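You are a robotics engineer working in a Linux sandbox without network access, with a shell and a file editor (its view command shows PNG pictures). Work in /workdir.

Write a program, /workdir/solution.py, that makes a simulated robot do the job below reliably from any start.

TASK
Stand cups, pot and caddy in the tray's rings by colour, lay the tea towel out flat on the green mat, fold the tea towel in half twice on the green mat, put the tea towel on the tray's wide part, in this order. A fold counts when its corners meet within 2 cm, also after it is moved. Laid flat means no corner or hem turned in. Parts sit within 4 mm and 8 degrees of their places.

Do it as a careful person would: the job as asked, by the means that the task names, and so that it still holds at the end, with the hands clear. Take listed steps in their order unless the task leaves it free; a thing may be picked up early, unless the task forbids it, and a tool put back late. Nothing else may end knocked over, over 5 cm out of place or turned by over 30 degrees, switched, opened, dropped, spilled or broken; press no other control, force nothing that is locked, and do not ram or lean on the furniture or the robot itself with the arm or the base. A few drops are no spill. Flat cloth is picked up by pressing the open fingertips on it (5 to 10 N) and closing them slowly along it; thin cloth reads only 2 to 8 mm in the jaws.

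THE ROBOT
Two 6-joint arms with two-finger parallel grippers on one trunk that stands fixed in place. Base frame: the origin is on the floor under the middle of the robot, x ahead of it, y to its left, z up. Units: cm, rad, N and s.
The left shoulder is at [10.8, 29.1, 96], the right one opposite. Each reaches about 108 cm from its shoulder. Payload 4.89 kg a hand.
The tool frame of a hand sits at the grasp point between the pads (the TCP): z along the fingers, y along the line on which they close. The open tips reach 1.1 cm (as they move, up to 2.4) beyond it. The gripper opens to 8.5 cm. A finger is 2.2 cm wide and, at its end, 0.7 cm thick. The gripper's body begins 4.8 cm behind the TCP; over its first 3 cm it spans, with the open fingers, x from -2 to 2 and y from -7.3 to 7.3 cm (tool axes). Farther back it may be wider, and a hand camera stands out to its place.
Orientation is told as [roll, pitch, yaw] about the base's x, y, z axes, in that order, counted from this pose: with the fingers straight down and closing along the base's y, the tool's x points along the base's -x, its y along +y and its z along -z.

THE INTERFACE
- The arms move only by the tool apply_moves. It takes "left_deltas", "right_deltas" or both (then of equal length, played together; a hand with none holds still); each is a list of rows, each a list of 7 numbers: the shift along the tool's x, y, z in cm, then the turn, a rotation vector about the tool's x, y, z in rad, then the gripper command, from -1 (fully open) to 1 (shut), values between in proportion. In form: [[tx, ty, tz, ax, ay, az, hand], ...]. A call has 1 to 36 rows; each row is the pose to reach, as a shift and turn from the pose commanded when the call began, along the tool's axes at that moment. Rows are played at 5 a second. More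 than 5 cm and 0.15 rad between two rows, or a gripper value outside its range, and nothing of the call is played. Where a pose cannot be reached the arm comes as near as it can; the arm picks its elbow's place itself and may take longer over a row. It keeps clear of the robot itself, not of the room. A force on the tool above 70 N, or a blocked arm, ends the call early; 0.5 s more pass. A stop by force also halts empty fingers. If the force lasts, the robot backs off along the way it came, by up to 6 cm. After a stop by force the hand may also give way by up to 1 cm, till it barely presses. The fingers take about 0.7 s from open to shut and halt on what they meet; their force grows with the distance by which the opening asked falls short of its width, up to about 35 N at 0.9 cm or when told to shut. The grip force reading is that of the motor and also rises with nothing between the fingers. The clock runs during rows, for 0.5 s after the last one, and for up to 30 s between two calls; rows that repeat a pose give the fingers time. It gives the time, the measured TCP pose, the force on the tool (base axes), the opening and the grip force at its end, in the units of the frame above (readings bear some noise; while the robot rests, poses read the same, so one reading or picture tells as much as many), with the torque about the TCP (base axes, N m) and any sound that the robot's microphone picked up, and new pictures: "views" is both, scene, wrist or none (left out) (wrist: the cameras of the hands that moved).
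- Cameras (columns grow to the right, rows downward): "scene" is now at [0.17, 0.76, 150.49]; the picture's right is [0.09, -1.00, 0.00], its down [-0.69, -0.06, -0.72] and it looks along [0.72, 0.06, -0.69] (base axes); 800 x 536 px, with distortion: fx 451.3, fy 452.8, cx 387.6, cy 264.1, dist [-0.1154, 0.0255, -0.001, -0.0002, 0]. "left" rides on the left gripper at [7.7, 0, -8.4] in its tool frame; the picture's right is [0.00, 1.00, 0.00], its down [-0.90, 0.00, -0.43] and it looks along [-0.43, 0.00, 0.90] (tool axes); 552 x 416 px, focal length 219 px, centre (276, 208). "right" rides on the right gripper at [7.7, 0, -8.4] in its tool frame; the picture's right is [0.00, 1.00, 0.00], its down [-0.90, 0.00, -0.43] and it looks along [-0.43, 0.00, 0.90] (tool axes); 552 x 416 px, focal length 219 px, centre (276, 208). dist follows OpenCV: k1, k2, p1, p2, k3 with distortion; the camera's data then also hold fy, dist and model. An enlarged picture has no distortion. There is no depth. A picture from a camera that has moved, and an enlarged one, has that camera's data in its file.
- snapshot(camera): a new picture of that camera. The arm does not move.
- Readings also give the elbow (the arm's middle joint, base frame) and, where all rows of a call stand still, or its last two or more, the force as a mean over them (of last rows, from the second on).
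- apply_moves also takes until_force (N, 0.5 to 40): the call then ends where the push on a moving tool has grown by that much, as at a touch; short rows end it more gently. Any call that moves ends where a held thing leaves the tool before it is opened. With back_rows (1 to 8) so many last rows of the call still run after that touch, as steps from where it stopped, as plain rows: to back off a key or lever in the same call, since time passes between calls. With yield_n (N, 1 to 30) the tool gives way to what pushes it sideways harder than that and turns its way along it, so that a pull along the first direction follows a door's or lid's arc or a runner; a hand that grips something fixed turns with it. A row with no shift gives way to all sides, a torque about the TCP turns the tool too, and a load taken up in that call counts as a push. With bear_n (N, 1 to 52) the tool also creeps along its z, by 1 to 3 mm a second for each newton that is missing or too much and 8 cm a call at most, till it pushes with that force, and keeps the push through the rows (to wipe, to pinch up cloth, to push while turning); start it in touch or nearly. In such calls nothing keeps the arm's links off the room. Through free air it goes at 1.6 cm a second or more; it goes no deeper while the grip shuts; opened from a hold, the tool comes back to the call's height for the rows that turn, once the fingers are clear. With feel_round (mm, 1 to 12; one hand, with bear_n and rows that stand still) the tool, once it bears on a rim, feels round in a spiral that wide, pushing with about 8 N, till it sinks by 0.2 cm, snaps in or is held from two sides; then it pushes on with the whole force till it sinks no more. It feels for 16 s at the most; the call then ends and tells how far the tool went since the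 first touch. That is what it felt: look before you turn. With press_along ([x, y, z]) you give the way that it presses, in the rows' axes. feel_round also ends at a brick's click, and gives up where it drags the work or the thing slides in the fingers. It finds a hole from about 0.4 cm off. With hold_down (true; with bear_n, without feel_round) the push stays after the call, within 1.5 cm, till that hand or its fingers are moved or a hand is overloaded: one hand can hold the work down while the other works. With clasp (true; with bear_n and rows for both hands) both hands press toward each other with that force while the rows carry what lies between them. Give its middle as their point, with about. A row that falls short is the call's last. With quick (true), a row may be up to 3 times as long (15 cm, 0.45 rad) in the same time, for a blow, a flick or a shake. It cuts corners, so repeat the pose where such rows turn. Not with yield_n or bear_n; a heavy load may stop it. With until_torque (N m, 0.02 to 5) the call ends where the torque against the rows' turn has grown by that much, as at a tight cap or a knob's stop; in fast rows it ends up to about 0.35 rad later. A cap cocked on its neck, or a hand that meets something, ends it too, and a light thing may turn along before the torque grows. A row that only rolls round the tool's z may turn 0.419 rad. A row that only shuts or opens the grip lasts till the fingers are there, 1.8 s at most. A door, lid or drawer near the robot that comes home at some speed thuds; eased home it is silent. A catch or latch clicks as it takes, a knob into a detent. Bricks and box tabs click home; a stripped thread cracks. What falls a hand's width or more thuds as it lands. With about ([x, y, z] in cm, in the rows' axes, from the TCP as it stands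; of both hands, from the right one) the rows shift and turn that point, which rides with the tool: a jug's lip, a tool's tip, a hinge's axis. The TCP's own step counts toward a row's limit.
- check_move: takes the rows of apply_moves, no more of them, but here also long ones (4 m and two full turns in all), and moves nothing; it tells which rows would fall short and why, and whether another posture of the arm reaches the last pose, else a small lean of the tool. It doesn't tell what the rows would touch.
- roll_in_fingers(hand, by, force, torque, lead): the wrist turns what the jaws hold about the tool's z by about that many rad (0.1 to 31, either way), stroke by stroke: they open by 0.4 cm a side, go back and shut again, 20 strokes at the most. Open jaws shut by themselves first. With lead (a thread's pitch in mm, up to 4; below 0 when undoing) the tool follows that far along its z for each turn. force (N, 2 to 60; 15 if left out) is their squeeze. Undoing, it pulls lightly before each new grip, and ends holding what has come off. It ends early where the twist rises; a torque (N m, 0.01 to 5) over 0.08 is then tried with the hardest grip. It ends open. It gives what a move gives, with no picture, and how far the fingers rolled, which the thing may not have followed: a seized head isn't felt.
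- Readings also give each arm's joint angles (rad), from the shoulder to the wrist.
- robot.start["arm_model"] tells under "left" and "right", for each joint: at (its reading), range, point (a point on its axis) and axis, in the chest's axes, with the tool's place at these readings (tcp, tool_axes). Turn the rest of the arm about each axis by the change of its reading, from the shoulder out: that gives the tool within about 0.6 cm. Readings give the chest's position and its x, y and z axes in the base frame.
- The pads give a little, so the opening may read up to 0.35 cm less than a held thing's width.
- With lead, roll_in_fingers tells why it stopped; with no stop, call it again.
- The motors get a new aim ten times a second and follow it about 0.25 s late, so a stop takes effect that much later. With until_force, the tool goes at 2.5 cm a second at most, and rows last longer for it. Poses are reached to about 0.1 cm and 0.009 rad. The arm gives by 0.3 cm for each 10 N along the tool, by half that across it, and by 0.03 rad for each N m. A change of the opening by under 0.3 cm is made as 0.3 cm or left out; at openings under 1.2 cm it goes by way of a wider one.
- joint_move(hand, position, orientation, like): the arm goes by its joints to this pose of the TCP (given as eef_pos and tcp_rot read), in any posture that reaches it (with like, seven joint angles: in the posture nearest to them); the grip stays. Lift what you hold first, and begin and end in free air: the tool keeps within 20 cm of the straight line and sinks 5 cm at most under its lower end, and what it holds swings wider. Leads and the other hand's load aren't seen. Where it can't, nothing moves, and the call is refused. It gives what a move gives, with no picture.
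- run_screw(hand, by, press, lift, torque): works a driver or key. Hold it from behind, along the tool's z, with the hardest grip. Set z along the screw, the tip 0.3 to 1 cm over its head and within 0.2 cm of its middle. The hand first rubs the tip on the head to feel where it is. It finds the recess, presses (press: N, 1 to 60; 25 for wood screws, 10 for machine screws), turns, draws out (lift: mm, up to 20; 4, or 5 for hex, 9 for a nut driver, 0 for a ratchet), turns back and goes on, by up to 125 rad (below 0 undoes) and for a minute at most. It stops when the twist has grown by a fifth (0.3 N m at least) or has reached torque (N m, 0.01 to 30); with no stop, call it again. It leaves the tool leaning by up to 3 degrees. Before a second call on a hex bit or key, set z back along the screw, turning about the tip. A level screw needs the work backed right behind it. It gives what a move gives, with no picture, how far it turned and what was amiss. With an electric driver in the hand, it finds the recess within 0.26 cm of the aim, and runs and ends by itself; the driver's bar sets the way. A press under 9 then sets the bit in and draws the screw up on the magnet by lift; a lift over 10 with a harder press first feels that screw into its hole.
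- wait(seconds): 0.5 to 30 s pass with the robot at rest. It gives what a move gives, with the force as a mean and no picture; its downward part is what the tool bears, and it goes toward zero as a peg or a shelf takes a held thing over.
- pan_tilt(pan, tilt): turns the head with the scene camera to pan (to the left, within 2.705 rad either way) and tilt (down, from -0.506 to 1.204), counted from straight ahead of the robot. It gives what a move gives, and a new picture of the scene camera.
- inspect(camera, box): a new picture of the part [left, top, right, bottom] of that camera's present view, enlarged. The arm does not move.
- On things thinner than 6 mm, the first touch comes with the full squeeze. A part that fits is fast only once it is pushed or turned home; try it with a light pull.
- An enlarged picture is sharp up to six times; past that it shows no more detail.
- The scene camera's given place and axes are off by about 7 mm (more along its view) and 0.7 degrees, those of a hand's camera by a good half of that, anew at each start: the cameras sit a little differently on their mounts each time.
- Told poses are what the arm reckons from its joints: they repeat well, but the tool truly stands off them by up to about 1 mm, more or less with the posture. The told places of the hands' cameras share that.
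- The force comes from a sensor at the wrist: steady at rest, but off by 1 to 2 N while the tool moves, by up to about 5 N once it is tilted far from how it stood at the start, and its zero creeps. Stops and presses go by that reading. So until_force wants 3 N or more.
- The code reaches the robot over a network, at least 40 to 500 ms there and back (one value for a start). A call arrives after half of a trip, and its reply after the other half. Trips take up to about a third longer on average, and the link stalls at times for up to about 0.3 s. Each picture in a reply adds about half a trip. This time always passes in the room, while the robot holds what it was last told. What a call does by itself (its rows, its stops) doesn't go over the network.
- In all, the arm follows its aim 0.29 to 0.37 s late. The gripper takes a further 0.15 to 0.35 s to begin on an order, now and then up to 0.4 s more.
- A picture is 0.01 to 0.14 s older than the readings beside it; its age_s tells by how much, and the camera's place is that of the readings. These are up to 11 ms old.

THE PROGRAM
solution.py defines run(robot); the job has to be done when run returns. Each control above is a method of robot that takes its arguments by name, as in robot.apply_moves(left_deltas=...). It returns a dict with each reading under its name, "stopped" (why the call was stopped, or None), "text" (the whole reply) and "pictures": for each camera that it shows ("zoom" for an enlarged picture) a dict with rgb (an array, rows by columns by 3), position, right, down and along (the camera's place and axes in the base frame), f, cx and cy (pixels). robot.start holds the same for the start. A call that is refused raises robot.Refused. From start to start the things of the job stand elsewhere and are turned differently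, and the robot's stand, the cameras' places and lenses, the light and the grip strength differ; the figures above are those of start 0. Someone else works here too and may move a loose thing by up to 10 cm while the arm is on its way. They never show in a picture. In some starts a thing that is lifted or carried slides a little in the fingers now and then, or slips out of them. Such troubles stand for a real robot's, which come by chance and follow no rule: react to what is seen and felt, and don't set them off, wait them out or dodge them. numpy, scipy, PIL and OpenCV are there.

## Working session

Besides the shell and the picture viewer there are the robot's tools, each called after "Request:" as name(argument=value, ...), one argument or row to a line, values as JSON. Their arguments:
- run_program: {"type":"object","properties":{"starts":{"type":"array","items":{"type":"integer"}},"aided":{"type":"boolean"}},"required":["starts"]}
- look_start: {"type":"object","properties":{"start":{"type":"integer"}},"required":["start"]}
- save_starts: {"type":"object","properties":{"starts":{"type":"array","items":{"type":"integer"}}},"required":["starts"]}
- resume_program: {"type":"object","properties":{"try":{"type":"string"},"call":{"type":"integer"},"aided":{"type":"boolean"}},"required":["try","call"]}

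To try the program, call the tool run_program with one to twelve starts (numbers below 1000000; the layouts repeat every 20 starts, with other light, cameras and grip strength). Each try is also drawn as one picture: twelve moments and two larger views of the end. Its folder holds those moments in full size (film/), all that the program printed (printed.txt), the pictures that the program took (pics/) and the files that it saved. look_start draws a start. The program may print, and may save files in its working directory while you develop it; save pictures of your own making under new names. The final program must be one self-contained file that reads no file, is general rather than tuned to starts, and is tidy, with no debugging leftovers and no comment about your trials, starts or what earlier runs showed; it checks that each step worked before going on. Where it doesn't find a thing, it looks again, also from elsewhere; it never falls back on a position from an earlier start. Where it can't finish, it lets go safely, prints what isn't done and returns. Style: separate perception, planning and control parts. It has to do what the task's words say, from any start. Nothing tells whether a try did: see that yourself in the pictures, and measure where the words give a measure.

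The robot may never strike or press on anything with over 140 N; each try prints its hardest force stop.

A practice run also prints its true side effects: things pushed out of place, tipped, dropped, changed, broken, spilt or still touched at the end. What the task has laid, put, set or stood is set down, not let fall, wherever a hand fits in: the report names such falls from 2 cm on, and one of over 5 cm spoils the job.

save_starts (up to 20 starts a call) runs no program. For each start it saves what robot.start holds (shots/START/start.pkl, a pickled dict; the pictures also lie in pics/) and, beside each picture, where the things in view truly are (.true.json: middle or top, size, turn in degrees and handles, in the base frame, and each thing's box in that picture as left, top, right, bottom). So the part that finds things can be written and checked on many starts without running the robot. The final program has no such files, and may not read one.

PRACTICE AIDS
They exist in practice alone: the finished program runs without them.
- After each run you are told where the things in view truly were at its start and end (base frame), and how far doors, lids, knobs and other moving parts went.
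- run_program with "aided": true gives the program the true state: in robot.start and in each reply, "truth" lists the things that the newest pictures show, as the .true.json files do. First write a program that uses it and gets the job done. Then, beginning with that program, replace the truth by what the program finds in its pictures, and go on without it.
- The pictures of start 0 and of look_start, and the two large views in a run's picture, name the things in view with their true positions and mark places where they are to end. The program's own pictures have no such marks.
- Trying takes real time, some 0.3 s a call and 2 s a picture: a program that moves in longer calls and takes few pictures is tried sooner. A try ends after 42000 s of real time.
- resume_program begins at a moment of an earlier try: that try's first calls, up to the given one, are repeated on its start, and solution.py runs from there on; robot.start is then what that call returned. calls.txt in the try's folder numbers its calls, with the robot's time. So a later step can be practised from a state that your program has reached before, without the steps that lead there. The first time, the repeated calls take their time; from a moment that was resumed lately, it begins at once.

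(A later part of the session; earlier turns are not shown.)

```bash
cd /workdir; cat src/60_rig.py src/70_table.py src/72_tea_set.py
```

```text
# ======================================================================================
# Control: arms, grippers and cameras
# ======================================================================================

BRISK, STEADY, GENTLE = 4.8, 3.0, 1.0
PARKED = {"left": Pose([48.0, 62.0, 104.0]), "right": Pose([50.0, -50.0, 104.0])}


class Rig:
    """The robot, commanded in poses of the base frame. Paces are in cm a row."""

    def __init__(self, robot):
        self.robot, self.reply = robot, robot.start
        self.arms = {hand: Arm(robot.start, hand) for hand in HANDS}
        self.asked = {hand: min(FULLY_OPEN, self.opening(hand)) for hand in HANDS}
        self.lenses = dict(robot.start["pictures"])
        self.mounts = {camera: np.zeros(6) for camera in self.lenses}
        self.whites = {camera: white_of(picture["rgb"]) for camera, picture in self.lenses.items()}

    def call(self, control, **arguments):
        try:
            return getattr(self.robot, control)(**arguments)
        except self.robot.Refused as refusal:
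            raise Trouble(f"{control} was refused ({refusal})") from None

    def pose(self, hand):
        axes = Rotation.from_euler("xyz", self.reply[hand + "_tcp_rot"]).as_matrix() @ TOOL_DOWN
        return Pose.from_axes(self.reply[hand + "_eef_pos"], axes,
                              self.arms[hand].rough_yaw(self.reply[hand + "_joint angles"]))

    def opening(self, hand):
        return self.reply[hand + "_width"]

    def tip(self, hand):
        return self.pose(hand).place_of(tip_reach(self.opening(hand)) * UP)

    @staticmethod
    def row(base, pose, opening):
        return [*map(float, (pose.position - base.position) @ base.axes),
                *map(float, Rotation.from_matrix(base.axes.T @ pose.axes).as_rotvec()),
                float(1 - 2 * opening / FULLY_OPEN)]

    def play(self, rows, openings=None, **options):
        """Plays rows of poses, in as many calls as it takes; tells whether they all ran.

        A call also ends where an arm lags a little or cloth drops off the fingers. The rows are
        then taken up from there.
        """
        first, total = 0, min(map(len, rows.values()), default=0)
        while first < total:
            bases = {hand: self.pose(hand) for hand in rows}
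            carrying = any(self.opening(hand) > max(self.asked[hand] + 0.15, 3.0) for hand in rows)
            indices = list(itertools.takewhile(
                lambda index: all(bases[hand].turn_to(rows[hand][index]) < 2.4 for hand in rows),
                range(first, min(first + 36, total))))
            self.reply = self.call("apply_moves", **options, **{hand + "_deltas": [
                self.row(bases[hand], rows[hand][index], openings[index] if openings else self.asked[hand])
                for index in indices] for hand in rows})
            stopped = self.reply["stopped"]
            if stopped and (carrying or "left the tool" not in stopped):
                return False
            gaps = [max(self.pose(hand).gap_to(rows[hand][index]) for hand in rows) for index in indices]
            if not stopped and min(gaps) > 1.6:
                raise Trouble("an arm fell short of a pose")
            ran_out = not stopped and gaps[-1] < max(min(gaps) + 0.1, 1.0)
            first = indices[-1] + 1 if ran_out else max(indices[np.argmin(gaps)], first + 1)
        return True

    def move(self, paths, pace=BRISK):
        """Moves one hand or both together along lists of poses."""
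        paths = {hand: [self.pose(hand), *map(self.arms[hand].eased, path)]
                 for hand, path in paths.items()}
        if paths and not self.play(path_rows(paths, pace)):
            raise Trouble(self.reply["stopped"])

    def go(self, hand, *poses, pace=BRISK):
        self.move({hand: poses}, pace)

    def go_until_touch(self, hand, *poses, pace, force=4.0):
        """Moves along poses; tells whether the hand met something on the way."""
        return not self.play(path_rows({hand: [self.pose(hand), *poses]}, pace), until_force=force)

    def feel_for_hole(self, hand):
        """Presses what the hand holds down and feels round until it sinks."""
        pose = self.pose(hand)
        self.play({hand: [pose] * 2}, bear_n=8.0, feel_round=5.0,
                  press_along=[*map(float, -UP @ pose.axes)])

    def preset(self, hands, opening):
        """Asks for an opening that the jaws take during the next move."""
        self.asked.update({hand: opening for hand in hands})

    def grip(self, hands, opening):
        """Sets the opening of the hands' jaws and waits for them."""
        self.preset(hands, opening)
        self.play({hand: [self.pose(hand)] for hand in hands})

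    def shut_on_ground(self, hands, press):
        """Shuts the jaws slowly and with their tips pressing down."""
        for _ in range(3):
            count = round(max(map(self.opening, hands)) / 0.45) + 1
            deltas = {}
            for hand in hands:
                pose, first = self.pose(hand), min(self.opening(hand), FULLY_OPEN)
                steps = [first, first, *np.linspace(first, 0.0, count), 0.0]
                deltas[hand + "_deltas"] = [self.row(pose, pose, step * (step > 1.25)) for step in steps]
            self.reply = self.call("apply_moves", **deltas, bear_n=press)
            if not self.reply["stopped"]:
                break
        self.preset(hands, 0.0)

    def rise(self, hands, z, pace=STEADY):
        """Lifts the hands that are lower than z straight up to that height."""
        poses = {hand: self.pose(hand) for hand in hands}
        self.move({hand: [pose.raised_to(z)] for hand, pose in poses.items()
                   if pose.position[2] < z - 1}, pace)

    def park(self, hands):
        self.move({hand: [PARKED[hand]] for hand in hands if self.pose(hand).gap_to(PARKED[hand]) > 2})

    def turn_head(self, pan, tilt):
        self.reply = self.call("pan_tilt", pan=pan, tilt=tilt)
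        self.lenses["scene"] = self.reply["pictures"]["scene"]

    def picture(self, camera, framing=None):
        """A new picture; enlarged round the points of framing, if they are given."""
        if framing is None:
            return self.call("snapshot", camera=camera)["pictures"][camera]
        lens = self.lenses[camera]
        if camera in HANDS:
            pose = self.pose(camera)
            axes = zip(("right", "down", "along"), CAMERA_AXES @ pose.axes.T)
            lens = dict(lens, position=pose.place_of(CAMERA_PLACE), **dict(axes))
        pixels = View(lens, self.mounts[camera]).project(framing)[0]
        size = np.array(lens["rgb"].shape[1::-1])
        half = size / 2 * np.clip((np.ptp(pixels, axis=0) / size).max(), 0.17, 0.98)
        middle = np.clip((pixels.min(axis=0) + pixels.max(axis=0)) / 2, half, size - half)
        box = [int(round(value)) for value in (*(middle - half), *(middle + half))]
        return self.call("inspect", camera=camera, box=box)["pictures"]["zoom"]

    def view(self, camera, picture):
        return View(picture, self.mounts[camera], self.whites[camera],
                    self.opening(camera) if camera in HANDS else None)

    def look(self, camera, framing=None):
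        return self.view(camera, self.picture(camera, framing))


# ======================================================================================
# The job: getting to know the table
# ======================================================================================

@dataclass
class Table:
    z: float
    mat: Rectangle
    edge_x: float = None

    @property
    def clear_z(self):
        """The height at which a hand passes over everything on the table."""
        return self.z + 13.0

    @property
    def near_x(self):
        return self.mat.centre[0] - self.mat.width / 2

    @property
    def farthest_x(self):
        """How far ahead a raised hand may go: the window sill juts out over the table's back."""
        return self.mat.centre[0] + self.mat.width / 2 - 3.0

    @property
    def left_y(self):
        return self.mat.centre[1] + self.mat.length / 2

    @property
    def tray_side(self):
        """The corners of the region that holds the tray, the things and the heaped towel."""
        return self.mat.centre + (-32.0, 0.0), self.mat.centre + (32.0, 75.0)

    @property
    def other_side(self):
        return self.mat.centre + (-34.0, -50.0), self.mat.centre + (34.0, 0.0)


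def locate_mat(rig, variant):
    """The table with its rough height, and the head's view of it."""
    place = ((60.0, -15.0), (68.0, -35.0), (62.0, 0.0))[variant % 3]
    rig.move({"left": [PARKED["left"]], "right": [Pose(at_height(place, 108.0))]})
    from_hand = rig.look("right")
    rig.park(HANDS)
    if variant:
        rig.turn_head(0.15 * (-1) ** variant, 0.8)
    from_head = rig.look("scene")
    z = guess_table_height(from_head, from_hand)
    mat = z and find_mat(from_head, z)
    if not mat:
        raise Trouble("the green mat was not found")
    return Table(z, mat), from_head


def touch_table(rig, table):
    """The table's exact height, felt with the fingertips on the mat."""
    def tip_at(z):
        return Pose.placing(tip_reach(3.0) * UP, at_height(table.mat.point(-0.3, 0.4), z), 0.0, (0, 0))

    rig.preset(["right"], 3.0)
    rig.go("right", tip_at(max(table.z + 15, rig.tip("right")[2] - 15)))
    if not rig.go_until_touch("right", tip_at(table.z - 10), pace=0.45):
        raise Trouble("the table was not felt under the mat")
    z = rig.tip("right")[2]
    rig.rise(["right"], z + 15)
    return z


def calibrate_cameras(rig, table, variant):
    """Finds each camera's colour cast and true mounting, and with them the exact table."""
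    targets = {"right": table.mat.point(-0.4, 0.45), "left": table.mat.point(0.75, 0.4)}
    pictures = {hand: [] for hand in targets}
    rig.preset(HANDS, FULLY_OPEN)
    for standoff, yaw, tilt in ((36, 1.1, -0.15), (30, 0.4, 0.4), (44, 0.0, 0.0), (38, -1.1, -0.1)):
        rig.move({hand: [rig.arms[hand].viewpoint(at_height(target, table.z), standoff + 2 * variant,
                                                  yaw, tilt)] for hand, target in targets.items()})
        for hand in targets:
            pictures[hand].append(rig.picture(hand))
    rig.park(HANDS)
    pictures["scene"] = [rig.picture("scene", at_height(table.mat.corners(3.0), table.z))]
    mat = table.mat
    for camera, shots in pictures.items():
        opening = FULLY_OPEN if camera in HANDS else None
        white = table_white([View(shot, opening=opening) for shot in shots], mat, table.z)
        mount, mat, misfit = calibrate_mount(shots, white, opening, mat, table.z)
        if misfit > 1.0:
            raise Trouble(f"the {camera} camera does not show the mat's edges clearly")
        rig.whites[camera], rig.mounts[camera] = white, mount
    edge_x = table_edge_x([rig.view("right", shot) for shot in pictures["right"]], mat, table.z)
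    if edge_x is None:
        raise Trouble("the table's near edge was not found")
    return Table(table.z, mat, edge_x)


def measure_table(rig):
    """Finds the table and the mat and calibrates the cameras; from other places if need be."""
    for variant in range(4):
        try:
            table, view = locate_mat(rig, variant)
            table.z = touch_table(rig, table)
            table.mat = find_mat(view, table.z) or table.mat
            return calibrate_cameras(rig, table, variant)
        except Trouble as trouble:
            print(f"Looking again: {trouble}.")
            rig.rise(HANDS, PARKED["right"].position[2])
    raise Trouble("the table and the mat could not be measured")


# ======================================================================================
# The job: cups, pot and caddy into their rings
# ======================================================================================

@dataclass
class TeaSet:
    """The tray, the kind that each ring is meant for, and the things that were found."""
    tray: Tray
    kinds: list
    things: list
    towel_spots: np.ndarray

    def seated(self, ring):
        return next((thing for thing in self.things if thing.kind is self.kinds[ring]
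                     and distance(thing.foot[:2], self.tray.seat(ring)[:2]) < 0.45), None)

    @property
    def loose(self):
        seated = [self.seated(ring) for ring in range(4)]
        return [thing for thing in self.things if thing not in seated]

    def obstacles_for(self, thing):
        return Obstacles(self.tray, [other for other in self.things if other is not thing],
                         self.towel_spots)


def view_tray_side(rig, table, variant):
    """Views of the tray's side of the table from the head and from two places of the left hand."""
    low, high = table.tray_side
    middle = at_height([(low[0] + high[0]) / 2, table.left_y + 12], table.z)
    swing = 0.35 * (0, 1, -1)[variant % 3]
    rig.park(["left"])
    views = [rig.look("scene", at_height(list(itertools.product(
        (low[0] + 4, high[0] - 2), (table.left_y - 12, table.left_y + 42))), table.z))]
    for aside, yaw in ((8.0, swing - 0.5), (-8.0, swing + 0.5)):
        rig.go("left", rig.arms["left"].viewpoint(middle + (0, aside, 0), 38.0, yaw, 0.15))
        views.append(rig.look("left"))
    return views


def survey_tea_set(rig, table, variant, known=None):
    """Finds the tray and the things. Rings that things hide keep the kinds known before."""
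    views = view_tray_side(rig, table, variant)
    tray, fit = refine_tray(views, known.tray, known.things) if known else (None, 0.0)
    tray = tray if fit > 0.5 else find_tray(views, *table.tray_side, table.z)
    kinds = tray and (known.kinds if known else ring_kinds(views, tray))
    if not kinds:
        raise Trouble("the tray and its rings were not found")
    return TeaSet(tray, kinds, find_things(views, *table.tray_side, tray),
                  stripe_spots(views[0], *table.tray_side, table.z + 2.0))


def holds_thing(rig, kind):
    return rig.asked["left"] + 0.15 < rig.opening("left") < 2 * kind.radius + 0.2


def pick_up(rig, thing, grasp, table):
    """Looks at the thing from close by, grips it and lifts it to the carrying height."""
    width, rise = 2 * thing.kind.radius, (table.z + CARRY_HEIGHT - thing.foot[2]) * UP
    rig.preset(["left"], width + PICK_GAP)
    rig.go("left", grasp.pose(thing.foot + rise))
    view = rig.look("left")
    seen = refine_thing([view], thing, 1.0)
    if seen.score < 0.25 or colour_share([view], thing.kind, seen.foot[None])[0] < 0.15:
        raise Trouble(f"the {thing.kind.name} is no longer where it was")
    thing.foot = seen.foot
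    if rig.go_until_touch("left", grasp.pose(thing.foot + 5.0 * UP), grasp.pose(thing.foot),
                          pace=0.5, force=6.0):
        raise Trouble(f"the fingers met something above the {thing.kind.name}")
    rig.grip(["left"], width - SQUEEZE)
    if not holds_thing(rig, thing.kind):
        raise Trouble(f"the {thing.kind.name} is not between the fingers")
    rig.go("left", grasp.pose(thing.foot + rise), pace=2.0)


def sight_ring(rig, tea_set, thing, grasp):
    """Updates the tray's pose from the hand's camera; returns the held foot in tool axes."""
    view, pose = rig.look("left"), rig.pose("left")
    meant = Thing(thing.kind, pose.place_of(grasp.foot_in_hand))
    held = refine_thing([view], meant, 1.3, np.array([pose.axes[:, 1], UP]))
    held = held if held.score > 0.5 else meant
    others = [other for other in tea_set.things if other is not thing]
    tray, fit = refine_tray([view], tea_set.tray, others + [held], reach=0.6)
    if fit < 0.35:
        raise Trouble("the tray is no longer where it was")
    tea_set.tray = tray
    return (held.foot - pose.position) @ pose.axes


def lower_into_ring(rig, tea_set, thing, ring, grasp):
    """Steers the held thing over its ring by sight and lowers it till it stands on the floor."""
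    def over_seat(height):
        return grasp.holding(in_hand, tea_set.tray.seat(ring) + height * UP)

    def on_floor():
        return rig.pose("left").place_of(in_hand)[2] < tea_set.tray.floor_z + 0.35

    in_hand = grasp.foot_in_hand
    rig.go("left", over_seat(CARRY_HEIGHT - Tray.FLOOR), pace=STEADY)
    in_hand = sight_ring(rig, tea_set, thing, grasp)
    for _ in range(2):
        rig.go("left", over_seat(1.9), pace=1.5)
        in_hand = sight_ring(rig, tea_set, thing, grasp)
        rig.go_until_touch("left", over_seat(1.3), over_seat(-0.7), pace=0.2)
        if not on_floor():
            rig.feel_for_hole("left")
        if on_floor() and holds_thing(rig, thing.kind):
            return tea_set.tray.seat(ring)
    raise Trouble(f"the {thing.kind.name} does not go into its ring")


def let_go_of(rig, kind):
    rig.grip(["left"], 2 * kind.radius + RELEASE_GAP)
    rig.go("left", rig.pose("left").shifted((CARRY_HEIGHT - Tray.FLOOR) * UP), pace=2.0)


def put_back(rig, thing, grasp, table):
    above = grasp.pose(at_height(thing.foot, table.z + CARRY_HEIGHT))
    rig.rise(["left"], above.position[2])
    rig.go("left", above, pace=STEADY)
    rig.go_until_touch("left", grasp.pose(thing.foot - 0.5 * UP), pace=0.4)
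    let_go_of(rig, thing.kind)


def fill_ring(rig, table, tea_set, ring):
    """Brings the handiest loose thing of the ring's kind into the ring."""
    kind, arm = tea_set.kinds[ring], rig.arms["left"]
    plans = [(*plan_carry(arm, thing, tea_set.tray.seat(ring), tea_set.obstacles_for(thing)), thing)
             for thing in tea_set.loose if thing.kind is kind]
    cost, at_pick, at_ring, thing = min(plans, key=lambda plan: plan[0], default=(math.inf,) * 4)
    if cost == math.inf:
        raise Trouble(f"no {kind.name} was found within reach")
    pick_up(rig, thing, at_pick, table)
    try:
        thing.foot = lower_into_ring(rig, tea_set, thing, ring, at_ring)
    except Trouble:
        if holds_thing(rig, kind):
            put_back(rig, thing, at_pick, table)
        raise
    let_go_of(rig, kind)


def seat_tea_set(rig, table, tea_set=None):
    """Fills the rings until a fresh look shows each thing in its own; returns that look."""
    for attempt in range(10):
        try:
            tea_set = survey_tea_set(rig, table, attempt, tea_set)
            empty = [ring for ring in ring_order(rig.arms["left"], tea_set.tray)
                     if not tea_set.seated(ring)]
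            if not empty:
                return tea_set
            for ring in empty:
                fill_ring(rig, table, tea_set, ring)
        except Trouble as trouble:
            print(f"Looking again: {trouble}.")
            rig.grip(["left"], min(max(rig.opening("left"), 2 * CUP.radius) + RELEASE_GAP, FULLY_OPEN))
        rig.rise(["left"], table.z + 22)
        rig.preset(["left"], FULLY_OPEN)
    raise Trouble("not all of the cups, pot and caddy could be stood in their rings")
```

```bash
cd /workdir; cat src/30_towel.py src/74_towel.py src/75_flat.py
```

```text
# ======================================================================================
# Perception: the towel
# ======================================================================================

TOWEL_LENGTH, TOWEL_WIDTH = 43.3, 29.4
TOWEL_AREA = TOWEL_LENGTH * TOWEL_WIDTH
STRIPE_PITCH, STRIPE_WIDTH = 4.92, 1.03


def thin_blue(rgb, seen, cell):
    """Which cells of a top view are blue and too narrow for anything but a stripe."""
    blue = is_blue(rgb) & seen
    return blue & ~opened(blue, 2.0 / cell)


def stripe_spots(view, low, high, z, spacing=2.0):
    """Places at height z in a region where the towel's blue stripes are seen."""
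    top = TopView(view, low, high, z, 0.25)
    stripes = thin_blue(top.rgb, top.seen, top.cell)
    spots = top.grid[stripes & heaviest_patch(closed(stripes, 12), stripes)]
    return spacing * np.unique(np.rint(spots / spacing), axis=0)


def stripes_end(spots, outward):
    """Where the stripes of a heap end on one side, and the way that they run there."""
    near_end = spots[spots @ outward > (spots @ outward).max() - 5.0]
    gaps = (near_end[:, None] - near_end).reshape(-1, 2)
    gaps = gaps[np.linalg.norm(gaps, axis=1) < 3.0]
    way = np.linalg.eigh(gaps.T @ gaps + 0.1 * len(gaps) * np.outer(outward, outward))[1][:, 1]
    way = way * np.sign(way @ outward)
    last = near_end[near_end @ way > (near_end @ way).max() - 3.0] @ left_of(way)
    return (near_end @ way).max() * way + (last.min() + last.max()) / 2 * left_of(way), way


@dataclass(eq=False)
class Tip:
    """A point of the towel's outline that juts out, with the directions of its two edges.

    likeness (0 to 1) tells how much it looks like one of the towel's own corners; then
    `along` follows the long hem.
    """
    place: np.ndarray
    along: np.ndarray
    across: np.ndarray
    likeness: float


@dataclass
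class Corner:
    """Where a corner of the spread towel belongs, and how far inward of that the cloth begins."""
    place: np.ndarray
    inward: np.ndarray
    lack: float

    @property
    def is_turned_in(self):
        return self.lack > 0.85


class TowelView:
    """The towel's outline and stripes, as one view shows them on a plain, level ground."""

    CELL = 0.15

    def __init__(self, view, ground, z, has_ground_colour):
        corners = ground.corners(2.0)
        self.top = top = TopView(view, corners.min(axis=0), corners.max(axis=0), z + 0.15, self.CELL)
        rgb = cv2.GaussianBlur(top.rgb, (0, 0), 0.8)
        within = (ground.margin(top.grid) > 0.35) & top.seen
        self.stripes = thin_blue(rgb, within, self.CELL)
        self.bare = has_ground_colour(rgb) & within
        if self.bare.any():
            tints = np.stack(chroma(rgb), axis=-1)
            usual = np.median(tints[self.bare], axis=0)
            self.bare &= tints @ usual > usual @ usual / 2
        cloth = heaviest_patch(opened(within & ~self.bare, 2), self.stripes)
        self.outline = self.trace_outline(cloth) if (cloth & self.stripes).any() else np.zeros((0, 2))
        cloth = np.zeros(cloth.shape, np.uint8)
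        if len(self.outline):
            self.outline = self.sharpened(self.outline, view, z + 0.15)
            cv2.fillPoly(cloth, [np.int32(np.rint((self.outline - top.low) / self.CELL))[:, ::-1]], 1)
        self.area = cloth.sum() * self.CELL ** 2
        self.is_open = self.area > 0.75 * TOWEL_AREA
        self.depth = (ndimage.distance_transform_edt(cloth)
                      - ndimage.distance_transform_edt(1 - cloth)) * self.CELL

    def trace_outline(self, cloth, step=0.2):
        """Evenly spaced points round the cloth, counterclockwise."""
        contours = cv2.findContours(np.uint8(cloth), cv2.RETR_EXTERNAL, cv2.CHAIN_APPROX_NONE)[0]
        points = self.top.place(max(contours, key=len)[::-1, 0, ::-1])
        points = ndimage.gaussian_filter1d(points, 1.0, axis=0, mode="wrap")
        if cv2.contourArea(np.float32(points), oriented=True) < 0:
            points = points[::-1]
        travelled = np.r_[0, np.cumsum(np.linalg.norm(np.diff(points, axis=0), axis=1))]
        stations = np.arange(0, travelled[-1], step)
        return np.stack([np.interp(stations, travelled, axis) for axis in points.T], axis=1)

    @staticmethod
    def sharpened(outline, view, z):
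        """The outline, moved sideways to where the picture changes most steeply."""
        tangents = ndimage.gaussian_filter1d(outline, 2.0, axis=0, order=1, mode="wrap")
        normals = tangents[:, ::-1] * (1, -1) / (np.linalg.norm(tangents, axis=1)[:, None] + 1e-9)
        offsets = np.arange(-0.9, 0.61, 0.05)
        colours = view.sample(view.rgb, at_height(
            outline[:, None] + offsets[:, None] * normals[:, None], z))[0]
        steepness = np.linalg.norm(ndimage.gaussian_filter1d(colours, 1.5, axis=1, order=1), axis=2)
        shifts = offsets[np.argmax(steepness * (np.abs(offsets + 0.1) < 0.45), axis=1)]
        return outline + ndimage.median_filter(shifts, 7, mode="wrap")[:, None] * normals

    def quadrangle(self):
        return Quadrangle.fitting(self.outline)

    def corners(self):
        """The quadrangle's corners, each with how much of it is missing from the outline."""
        corners = []
        for place, following in self.quadrangle.sides:
            ways = np.array([rotated(unit(following - place), angle)
                             for angle in np.linspace(0.35, 1.22, 30)])
            lacks = ((self.outline - place) @ ways.T).min(axis=0)
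            corners.append(Corner(place, ways[np.argmax(lacks)], lacks.max()))
        return corners

    def is_spread(self, leeway):
        """Whether the towel shows its full size, with at most small corners turned in."""
        if self.area < 0.95 * TOWEL_AREA:
            return False
        outline = self.quadrangle
        lack = max(TOWEL_WIDTH - outline.depths.min(), TOWEL_LENGTH - outline.breadths.min(),
                   outline.misfit(self.outline))
        return lack < leeway and max(corner.lack for corner in self.corners) < 3.6

    def is_folded_to(self, length, width, leeway):
        """Whether the outline is that of layers which lie on each other and have this size."""
        if self.area < 0.85 * length * width:
            return False
        outline = self.quadrangle
        shorter, longer = sorted((outline.depths, outline.breadths), key=sum)
        return max(*(longer - length), *(shorter - width), outline.misfit(self.outline)) < leeway

    def stripe_normals(self):
        """The direction across each stripe as a complex number of twice its angle; else zero."""
        dx, dy = np.gradient(ndimage.gaussian_filter(np.float32(self.stripes), 2.0))
        doubled = ndimage.gaussian_filter((dx + 1j * dy) ** 2, 4.0)
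        return self.stripes * doubled / (np.abs(doubled) + 1e-9)

    def striped_share(self, start, end):
        """The share of a line beside which stripes run along it, as they do by an open long hem."""
        across = left_of(unit(end - start))
        normals = self.top.lookup(self.stripe_normals, np.linspace(start, end, 24)[2:-2, None]
                                  + np.arange(-5.5, 5.6, 0.3)[:, None] * across)
        return ((normals / complex(*across) ** 2).real > 0.8).any(axis=1).mean()

    def tips(self):
        """The outline's jutting points."""
        ahead, behind = (np.roll(self.outline, shift, axis=0) - self.outline for shift in (-10, 10))
        angles = (np.arctan2(*behind.T[::-1]) - np.arctan2(*ahead.T[::-1])) % (2 * math.pi)
        sharpest = (angles == ndimage.minimum_filter1d(angles, 15, mode="wrap")) & (angles < 2.35)
        return [self.tip_at(index) for index in np.flatnonzero(sharpest)]

    def tip_at(self, index):
        """The tip at a point of the outline, read as the kind of corner that it resembles most."""
        sides = [self.outline.take(index + way * np.arange(3, 19), axis=0, mode="wrap")
                 for way in (1, -1)]
        lines = [(side.mean(axis=0), unit(side[8:].mean(axis=0) - side[:8].mean(axis=0)))
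                 for side in sides]
        (a, first), (b, second) = lines
        crossing = a + first * np.linalg.lstsq(np.c_[first, -second], b - a, rcond=None)[0][0]
        place = crossing if distance(crossing, self.outline[index]) < 0.8 else self.outline[index]
        bend = max(np.abs((side - middle) @ left_of(way)).max()
                   for side, (middle, way) in zip(sides, lines))
        squareness = math.exp(-(first @ second / 0.45) ** 2 - (bend / 0.5) ** 2)
        squareness *= self.top.lookup(self.bare, place - 0.7 * unit(first + second))
        return max((Tip(place, along, across, squareness * self.match(place, along, across, blue_hem))
                    for along, across in ((first, second), (second, first))
                    for blue_hem in (True, False)), key=lambda tip: tip.likeness)

    def match(self, corner, along, across, blue_hem):
        """How well (0 to 1) the stripes next to a point are those at a corner of the towel."""
        def blue_at(depths):
            runs = np.linspace(0.6, 3.6, 11)[:, None, None]
            return self.top.lookup(self.stripes, corner + runs * along + depths[:, None] * across)

        white_width = TOWEL_WIDTH % STRIPE_PITCH - STRIPE_WIDTH
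        stripe = (0.0 if blue_hem else white_width) + STRIPE_WIDTH * np.array([0.15, 0.5, 0.85])
        gap = (STRIPE_WIDTH if blue_hem else 0.0) + np.linspace(0.5, white_width - 0.7, 6)
        return float(blue_at(stripe).any(axis=1).mean() * (1 - blue_at(gap).mean()) ** 4)


# ======================================================================================
# The job: bringing the towel onto the mat and spreading it
# ======================================================================================

def flat_middle(table):
    """Where the spread towel's middle is meant to be: on the mat's near part, in easy reach."""
    return np.array([table.near_x + 4.0 + TOWEL_WIDTH / 2, table.mat.centre[1]])


def look_at_mat(rig, table):
    """The towel as the right hand's camera sees it from above the mat."""
    middle = flat_middle(table) + 1.5 * AHEAD
    rig.move({"left": [Pose([table.near_x + 5.0, table.left_y + 22.0, table.z + 24.0], -0.6)],
              "right": [rig.arms["right"].viewpoint(at_height(middle, table.z), 52.0)]})
    frame = Rectangle(middle + 2.0 * AHEAD, LEFTWARD, table.mat.length + 4, 48.0)
    view = rig.look("right", at_height(frame.corners(), table.z))
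    return TowelView(view, table.mat, table.z, is_green)


def draw_out(rig, table, hand, pinch):
    """Lifts the pinched towel till it hangs freely and draws it out across the mat."""
    other = HANDS[1 - HANDS.index(hand)]
    hang = math.hypot(TOWEL_LENGTH, TOWEL_WIDTH) - 3.0
    travel = hang + (7.0 if hand == "left" else 0.0)  # the table is free only on the tray's side
    last = np.array([table.near_x + 7.0, table.mat.centre[1] - SIDE[hand] * 20.5])
    turned = turn_between(pinch.ridge, TRAIL[hand])
    rig.rise([other], table.z + 20, BRISK)
    rig.park([other])
    carry_cloth(rig, {hand: [
        pinch.at(pinch.spot, table.z + 12), pinch.at(pinch.spot, table.z + hang + 1, turned / 2),
        *(pinch.at(last + (travel - gone) * TRAIL[hand], table.z + height, turned)
          for gone, height in laying_track(hang - 1.0, travel, 1.6))]}, 4.0)
    release_cloth(rig, [hand], table.clear_z)


def fetch_towel(rig, table, tea_set, misses):
    """Brings the towel onto the mat from wherever the head sees its stripes."""
    rig.park(HANDS)
    view = rig.look("scene")
    seen = {"left": stripe_spots(view, *table.tray_side, table.z + 2.0),
            "right": stripe_spots(view, *table.other_side, table.z + 2.0)}
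    hand = "right" if len(seen["right"]) > 2 * len(seen["left"]) + 10 else "left"
    middle = seen[hand].mean(axis=0) if len(seen[hand]) > 3 else np.mean(table.tray_side, axis=0)
    for standoff in (46.0, 30.0):
        rig.go(hand, rig.arms[hand].viewpoint(at_height(middle, table.z), standoff, 0.0, -0.2))
        spots = stripe_spots(rig.look(hand), middle - 30, middle + 30, table.z + 1.0, 0.25)
        if len(spots) < 40:
            raise Trouble("the towel was not found")
        middle = spots[SIDE[hand] * (spots[:, 1] - np.median(spots[:, 1])) >= 0].mean(axis=0)
    pinch = plan_fetch(rig.arms, hand, spots, tea_set.obstacles_for(None), misses)
    if pinch is None:
        raise Trouble("the fingers cannot get at the towel")
    misses.places.append(pinch.spot)
    take_cloth(rig, {hand: pinch}, table.clear_z)
    draw_out(rig, table, hand, pinch)


def spread_out(rig, table, pinches, way):
    """Lifts the towel with both hands, pulls it taut and lays it out.

    Returns the way it went, or None if it turned out to be held by its diagonal. Then it is laid
    toward the robot, with its tips drawn in so that they stay on the mat.
    """
    take_cloth(rig, pinches, table.clear_z)
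    hold, hang, travel, middle = Hold(pinches), TOWEL_WIDTH - 3.4, 38.0, flat_middle(table)
    hold.span -= 1.5
    carry_cloth(rig, hold.paths(hold.lifting(middle, math.pi / 2, table.z, hang + 2.8)), 4.0)
    hold.span = pull_taut(rig, math.hypot(TOWEL_LENGTH, TOWEL_WIDTH), 0.3) - 0.5
    by_diagonal = hold.span > TOWEL_LENGTH
    way = -AHEAD if by_diagonal else way
    stations = [(middle + (gone - travel + 16.0) * way, table.z + height, math.pi / 2)
                for gone, height in laying_track(hang, travel, 2.0, 16.0)]
    carry_cloth(rig, hold.paths(stations[:1]), STEADY)
    carry_cloth(rig, hold.paths(stations[1:]), STEADY)
    if by_diagonal:
        hold.span = TOWEL_LENGTH - 1.0
        carry_cloth(rig, hold.paths(stations[-1:]), GENTLE)
    release_cloth(rig, HANDS, table.clear_z)
    return None if by_diagonal else way


def open_further(rig, table, towel, misses, ways):
    """Takes the towel on the mat by two tips if two are far enough apart, else by one.

    Returns the way in which both hands laid it out by a hem, if they did. `ways` lists that for
    the lifts so far; what has been tried several times over makes way for something else.
    """
    repeated = [way for way in ways[-2:] if way is not None]
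    pinches, way = plan_spread(rig.arms, towel, table.z, misses, sum(repeated, np.zeros(2)) / 3)
    if pinches and (towel.is_open or len(ways) % 6):
        misses.places += [pinch.spot for pinch in pinches.values()]
        return spread_out(rig, table, pinches, way)
    lift = plan_lift(rig.arms, towel, table.z, misses)
    if lift is None:
        raise Trouble("no tip of the towel is within reach")
    hand, pinch = lift
    misses.places.append(pinch.spot)
    take_cloth(rig, {hand: pinch}, table.clear_z)
    draw_out(rig, table, hand, pinch)
    return None


def free_hands(rig, table):
    """After a mishap: lets go of the towel, laying it down first if a hand has it in the air."""
    aloft = [hand for hand in HANDS if holds_cloth(rig, hand) and rig.tip(hand)[2] > table.z + 4][:1]
    release_cloth(rig, [hand for hand in HANDS if hand not in aloft and (
        holds_cloth(rig, hand) or rig.tip(hand)[2] < table.z + 6)], table.clear_z)
    for hand in aloft:
        over_table = np.maximum(rig.tip(hand)[:2], (table.near_x + 8.0, -math.inf))
        pinch = Pinch(rig.arms[hand], over_table, TRAIL[hand], 0.0, rig.pose(hand))
        try:
            draw_out(rig, table, hand, pinch)
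        except Trouble:
            release_cloth(rig, [hand], table.clear_z)


# ======================================================================================
# The job: laying the towel flat. Each step takes a look at it and returns a new one.
# ======================================================================================

def lies_spread(towel, table):
    """Whether the towel shows its full size and lies across the mat, within easy reach."""
    return (towel.is_spread(1.0) and abs(towel.quadrangle.bearing - math.pi / 2) < 0.35
            and towel.quadrangle.point(0, 0)[0] < flat_middle(table)[0] + 6.0)


def slide_into_place(rig, table, towel, way):
    goal = flat_middle(table) + TOWEL_WIDTH / 2 * way
    slide_cloth(rig, plan_slide(rig.arms, towel, way, goal[0], table.z), PINCH_OPENING, table.clear_z)
    return look_at_mat(rig, table)


def roll_out_hems(rig, table, towel, first_way):
    """Slides a nearly open towel to and fro until no long hem is turned under."""
    for way, least_share in ((first_way, 0.7), (-first_way, 0.87), (first_way, 0.87)):
        if lies_spread(towel, table) or towel.area < least_share * TOWEL_AREA:
            break
        towel = slide_into_place(rig, table, towel, way)
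    return towel


def hang_over_edge(rig, table, towel, middle_y):
    strokes = plan_overhang(rig.arms, towel.quadrangle, table.edge_x, middle_y, table.z + 0.15)
    slide_cloth(rig, strokes, WIDE_OPENING, table.clear_z)
    return look_at_mat(rig, table)


def smooth_corners(rig, table, towel):
    """Lays down corners that stand up, which hardly shows from above, or that lie on top."""
    for pair in ((3, 0), (2, 1)):
        corners = {hand: towel.corners[index] for hand, index in zip(HANDS, pair)}
        scoop_cloth(rig, {hand: plan_scoop(rig.arms[hand], corner,
                                           table.z + (0.1 if corner.is_turned_in else 0.4))
                          for hand, corner in corners.items()}, table.clear_z)
    return look_at_mat(rig, table)


def strip_near_corners(rig, table, towel):
    """Lets the near corners hang over the table's edge and draws them back over it, which
    turns them out."""
    if not any(towel.corners[index].is_turned_in for index in (0, 3)):
        return towel
    towel = hang_over_edge(rig, table, towel, table.mat.centre[1])
    return slide_into_place(rig, table, towel, AHEAD)


def bring_far_corners_near(rig, table, towel):
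    """Turns the towel round on the mat if a far corner is turned in."""
    if not any(towel.corners[index].is_turned_in for index in (1, 2)):
        return towel
    for goal in (flat_middle(table) + 4.5 * AHEAD, flat_middle(table)):
        if towel.is_open:
            strokes = plan_quarter_turn(rig.arms, towel.quadrangle, goal, table.z)
            slide_cloth(rig, strokes, PINCH_OPENING, table.clear_z)
            towel = look_at_mat(rig, table)
    return towel


def square_up(rig, table, towel):
    for _ in range(4):
        if lies_spread(towel, table) and towel.quadrangle.skew > 0.6:
            strokes = plan_squaring(rig.arms, towel.quadrangle, table.z)
            slide_cloth(rig, strokes, PINCH_OPENING, table.clear_z, 0.25)
            towel = look_at_mat(rig, table)
    return towel


def has_corners_out(towel):
    return not any(corner.is_turned_in for corner in towel.corners)


def make_neat(rig, table, towel):
    """Turns a spread towel's corners out, squares it and smooths it."""
    for cure in (strip_near_corners, smooth_corners, bring_far_corners_near, strip_near_corners,
                 smooth_corners, strip_near_corners):
        if lies_spread(towel, table) and not has_corners_out(towel):
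            towel = roll_out_hems(rig, table, cure(rig, table, towel), -AHEAD)
    for step in (square_up, smooth_corners):
        if lies_spread(towel, table) and has_corners_out(towel):
            towel = step(rig, table, towel)
    return towel


def lay_flat(rig, table, tea_set):
    """Works on the towel until a fresh look shows it flat and square; returns its outline."""
    misses, ways, just_laid = Misses(), [None], True
    for _ in range(40):
        try:
            towel = look_at_mat(rig, table)
            if just_laid:
                just_laid = False
                if ways[-1] is not None:
                    towel = roll_out_hems(rig, table, towel, -ways[-1])
                towel = make_neat(rig, table, towel)
            if lies_spread(towel, table) and has_corners_out(towel):
                return towel.quadrangle
            if towel.area < 120:
                fetch_towel(rig, table, tea_set, misses)
                ways = [None]
            else:
                ways.append(open_further(rig, table, towel, misses, ways))
            misses, just_laid = Misses(), True
        except Trouble as trouble:
            print(f"Looking again: {trouble}.")
            free_hands(rig, table)
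    raise Trouble("the towel could not be laid flat")
```

```bash
cd /workdir; cat exp/dev.py exp/z7.py build.sh; cat tmp/sum.py; ls runs/038_start67 runs/038_start67/pics | head -80
```

```text
# ---------------- development wrapper (not part of the final program) ----------------
import time as _time, pickle as _pickle, traceback as _tb, builtins as _b, os as _os
np.set_printoptions(precision=2, suppress=True, linewidth=200)
_LOG = open('log.txt', 'a'); _b.print('WALL', _time.strftime('%H:%M:%S'), file=_LOG); _T0 = _time.time(); TRUTH = {}; CAP = [7000]
START = int(_os.getcwd().split('start')[-1].split('_')[0]) if 'start' in _os.getcwd() else -1
def log(*a): _b.print(*a, file=_LOG, flush=True)
def print(*a): log('PRINT', *a); _b.print(*a)
class _Spy:
    def __init__(s, robot):
        s.r = robot; s.start = robot.start; s.Refused = robot.Refused; s.n = 0; s.pics = 0; s.note(robot.start)
    def note(s, reply):
        t = reply.get('truth')
        if t:
            TRUTH['all'] = t
            for x in t: TRUTH[x['name']] = x
    def __getattr__(s, name):
        def call(**kw):
            if _time.time() - _T0 > CAP[0]: raise RuntimeError('dev time cap')
            s.n += 1; r = getattr(s.r, name)(**kw); s.note(r)
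            if name in ('snapshot', 'inspect'):
                s.pics += 1; t = TRUTH.get('tea towel', {})
                log(f"{s.n:3d} pic {kw['camera']}", 'towel', t.get('own_corners'), t.get('lies_open'), t.get('top_z'))
            else:
                hs = [h for h in HANDS if h + '_deltas' in kw]
                n = len(kw[hs[0] + '_deltas']) if hs else 0
                log(f"{s.n:3d} real {_time.time()-_T0:4.0f} t {r['time']:5.1f} n{n}", *[f"{h[0]} {r[h+'_eef_pos']} {np.array(r[h+'_tcp_rot'])} F{r[h+'_ft_force']} w{r[h+'_width']} g{r[h+'_gripper_force']}" for h in hs],
                    (r['stopped'] or '')[:70], *[x[:150] for x in r['text'].split('\n') if 'reach' in x or 'short' in x or 'sound' in x])
            return r
        return call
def _traced(name, show):
    f = globals().get(name)
    if f is None: return
    def g(*a, **k):
        r = f(*a, **k)
        try: log('   >', name, show(r, *a))
        except Exception as e: log('   >', name, 'show failed', e)
        return r
    globals()[name] = g
_NM = {'cup': 'small tea cup', 'pot': 'sugar pot', 'caddy': 'tea caddy'}
def _err(t):
    c = [x for x in TRUTH.get('all', []) if x['name'] == _NM[t.kind.name]]
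    if not c: return ''
    x = min(c, key=lambda x: distance(x['centre'][:2], t.foot[:2]))
    return f"err {t.foot - np.r_[x['centre'][:2], x['foot_top_z'][0]]} tilt {x['tilt']}"
def _terr(t):
    x = TRUTH.get('tea tray')
    return x and f"err {t.centre - x['centre'][:2]} {math.degrees(wrap(t.yaw - math.radians(x['yaw']))):.1f}"
_depth = [0]
_traced('touch_table', lambda r, *a: r)
_traced('calibrate_mount', lambda r, *a: (r[0], r[1].centre, round(r[2], 2)))
_traced('survey_tea_set', lambda r, *a: [(t.kind.name, t.foot, round(t.score, 2), _err(t)) for t in r.things])
_traced('refine_tray', lambda r, *a: (r[0].centre, round(r[1], 2), _terr(r[0])))
_traced('plan_carry', lambda r, *a: r)
_rt = refine_thing
def refine_thing(views, *a, **k):
    r = _rt(views, *a, **k)
    if len(views) == 1: log('   > refine_thing', r.kind.name, r.foot, 'from', a[0].foot, round(r.score, 2), _err(r))
    return r
_P = lambda ps: ps and {h: p and (p.spot, 'yaw', round(p.pose.yaw, 2), 'lean', p.pose.lean, 'op', p.opening) for h, p in ps.items()}
_traced('plan_spread', lambda r, *a: (_P(r[0]), r[1]))
_traced('plan_lift', lambda r, *a: r and _P({r[0]: r[1]}))
_traced('plan_fetch', lambda r, *a: _P({a[1]: r}))
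_traced('plan_crease', lambda r, *a: _P(r))
_traced('plan_slide', lambda r, *a: {h: [p.position[:2] for p in v] for h, v in r.items()})
_traced('pull_taut', lambda r, *a: r)
_traced('sight_far_hem', lambda r, *a: (a[2], round(a[3], 2), round(r, 2), tc().tolist() if TRUTH else ''))
_traced('take_hem', lambda r, *a: (r, [a[0].opening(h) for h in a[1]]))
_traced('table_edge_x', lambda r, *a: r)
_traced('lay_flat', lambda r, *a: 'FLAT ' + _tz())
_traced('fold_first', lambda r, *a: 'HALF ' + _tz())
_traced('fold_second', lambda r, *a: 'PACKET ' + _tz())
_traced('look_at_wide_part', lambda r, *a: 'TRAY ' + _tz())
_traced('plan_squaring', lambda r, *a: {h: [p.position[:2] for p in v] for h, v in r.items()})
_N = [0]
def _tz(): t = TRUTH.get('tea towel'); return str((t['own_corners'], t['lies_open'], t['top_z'])) if t else ''
def tc(): return np.array(TRUTH['tea towel']['own_corners'])[:, :2]
def _spread():
    if 'tea towel' not in TRUTH: return ''
    c = tc()
    return f"SPREAD {np.round([distance(c[i], c[j]) for i, j in ((0, 1), (2, 3), (0, 3), (1, 2), (0, 2), (1, 3))], 1)}"
def draw_towel(tw, k=1):
    im = np.clip(tw.top.rgb * tw.top.seen[..., None], 0, 255).astype(np.uint8).copy(); tips = tw.tips() if len(tw.outline) else []
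    P = lambda p: tuple(int(round(v)) for v in ((p - tw.top.low) / tw.CELL)[::-1])
    for t in tips:
        c = (255, 0, 0) if t.likeness > .6 else (255, 160, 0)
        cv2.line(im, P(t.place), P(t.place + 3 * t.along), c, 1)
    if 'tea towel' in TRUTH:
        for c in tc(): cv2.circle(im, P(c), 2, (255, 0, 255), 1)
    im = np.ascontiguousarray(im[::-1, ::-1]); H, W = im.shape[:2]
    for t in tips:
        x, y = P(t.place - 2 * unit(t.along + t.across)); cv2.putText(im, f"{t.likeness:.2f}".replace('0.', '.'), (W - x - 14, H - y + 4), 0, 0.4, (255, 255, 255))
    _N[0] += 1; cv2.putText(im, f"{START}/{_N[0]}", (4, 14), 0, 0.5, (255, 255, 0)); cv2.imwrite(f'top{_N[0]:02d}.png', im[:, :, ::-1])
    r = tw.quadrangle if len(tw.outline) and tw.area > 200 else None
    return f"top{_N[0]} area {tw.area:.0f} " + (f"{r.point(0, 0)} d{r.depths} b{r.breadths} skew {r.skew:.1f} dir {math.degrees(angle_of(r.point(0, 1) - r.point(0, -1))):.0f} mf {r.misfit(tw.outline):.1f} lack {np.round([c.lack for c in tw.corners], 1)} " if r else '') + _spread()
_traced('look_at_mat', lambda r, *a: draw_towel(r))
_traced('look_at_wide_part', lambda r, *a: draw_towel(r))
def _staged(name):
    f = globals().get(name)
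    if f is None: return
    def g(*a, **k):
        log('STAGE', name, 'after call', a[0].robot.n)
        if name == 'fold_onto_tray': _keep(a[0], a[1], tea_set=_pack(a[2]))
        return f(*a, **k)
    globals()[name] = g
for _n in 'fold_onto_tray fetch_towel spread_out slide_into_place open_further fold_first fold_second put_on_tray grip_closed_end hang_over_edge smooth_corners bring_far_corners_near make_neat free_hands seat_tea_set withdraw'.split(): _staged(_n)
def _pack(ts): return dict(tray=ts.tray.__dict__, kinds=[k.name for k in ts.kinds], things=[(t.kind.name, t.foot) for t in ts.things], spots=ts.towel_spots)
def _unpack(d):
    K = {k.name: k for k in KINDS}
    return TeaSet(Tray(**d['tray']), [K[n] for n in d['kinds']], [Thing(K[n], f) for n, f in d['things']], d['spots'])
def _keep(rig, table, **more):
    _pickle.dump(dict(start={k: v for k, v in rig.robot.start.items() if k in ('arm_model', 'chest position', 'pictures')}, mounts=rig.mounts, whites=rig.whites, z=table.z, mat=table.mat.__dict__, **more), open('state.pkl', 'wb'))
def _restore(robot, folder):
    st = _pickle.load(open(f'/workdir/runs/{folder}/state.pkl', 'rb'))
    robot.start = dict(robot.start, **st['start']); rig = Rig(robot); rig.mounts, rig.whites = st['mounts'], st['whites']
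    rig.asked = {h: (0.0 if rig.opening(h) < 1.5 else rig.opening(h)) for h in HANDS}
    return rig, Table(st['z'], Rectangle(**st['mat']), st['mat']['centre'][0] - 29.0), st
#EXTRA#
_run = run
def run(robot):
    try: _run(_Spy(robot))
    except BaseException:
        log(_tb.format_exc()); _b.print('DEV-EXC', _tb.format_exc().splitlines()[-1]); raise SystemExit(1)
    log('END real', round(_time.time() - _T0))
def snap(rig, tag, c, r=14, z=74.0):
    rig.picture('scene', at_height(c + square_of_shifts(r, 2 * r)[:, :2], z)); log('SNAP', tag, _tz(), _spread())
_th = take_hem
def take_hem(rig, grips, *a):
    r = _th(rig, grips, *a); snap(rig, 'jaws', np.mean([rig.tip(h)[:2] for h in grips], axis=0) + (5, 0)); return r
#!/bin/bash
# ./build.sh -> final solution.py ; ./build.sh dev [extra.py] -> with logging wrapper
cd /workdir
cat src/*.py > solution.py
if [ "$1" = dev ]; then
  sed '/^#EXTRA#/,$d' exp/dev.py >> solution.py
  shift; for f in "$@"; do cat "$f" >> solution.py; done
  sed '1,/^#EXTRA#/d' exp/dev.py >> solution.py
fi
python3 -m py_compile solution.py && wc -l solution.py; rm -rf __pycache__
import sys,re,glob,ast,numpy as np
def sp(c):
    c=np.array(c); return max(np.linalg.norm(a-b) for a in c for b in c), max(np.linalg.norm(a[:2]-b[:2]) for a in c for b in c)
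for d in sorted(glob.glob(f'/workdir/runs/{sys.argv[1]}*')):
    print('==',d.split('/')[-1]); real=0
    for l in open(d+'/log.txt'):
        m=re.match(r'\s*(\d+) real +(\d+)',l)
        if m: real=int(m[2]); n=int(m[1])
        m=re.search(r'(FLAT|HALF|PACKET|TRAY|SNAP jaws) (\(\[\[.*?\]\], [\d.]+, [\d.]+\))',l)
        if m:
            c,lo,tz=ast.literal_eval(m[2]); e=''
            if m[1] in('PACKET','TRAY'): e='3D %.1f 2D %.1f'%sp(c)
            print(f'  {n:3d} {real:4d} {m[1]:9s}',c,lo,tz,e)
        if '> take_hem' in l or l.startswith('PRINT Beg') or l.startswith('END'): print('      ',l.strip()[:110])
        if '> look_at_wide_part top' in l: print('      ',l.strip()[20:130])
runs/038_start67:
calls.txt
film
film.png
log.txt
pics
printed.txt
solution.py
state.pkl
top01.png
top02.png
top03.png
top04.png
top05.png
top06.png
top07.png
top08.png
top09.png
top10.png
top11.png
top12.png
top13.png
top14.png

runs/038_start67/pics:
000_left.json
000_left.png
000_right.json
000_right.png
000_scene.json
000_scene.png
002_right.json
002_right.png
005_scene.json
005_scene.png
013_right.json
013_right.png
014_left.json
014_left.png
016_right.json
016_right.png
017_left.json
017_left.png
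020_right.json
020_right.png
021_left.json
021_left.png
023_right.json
023_right.png
024_left.json
024_left.png
027_zoom.json
027_zoom.png
028_zoom.json
028_zoom.png
030_left.json
030_left.png
033_left.json
033_left.png
036_left.json
036_left.png
042_left.json
042_left.png
045_left.json
045_left.png
051_left.json
051_left.png
058_left.json
058_left.png
060_left.json
060_left.png
067_left.json
067_left.png
073_left.json
073_left.png
076_left.json
076_left.png
082_left.json
082_left.png
089_left.json
```

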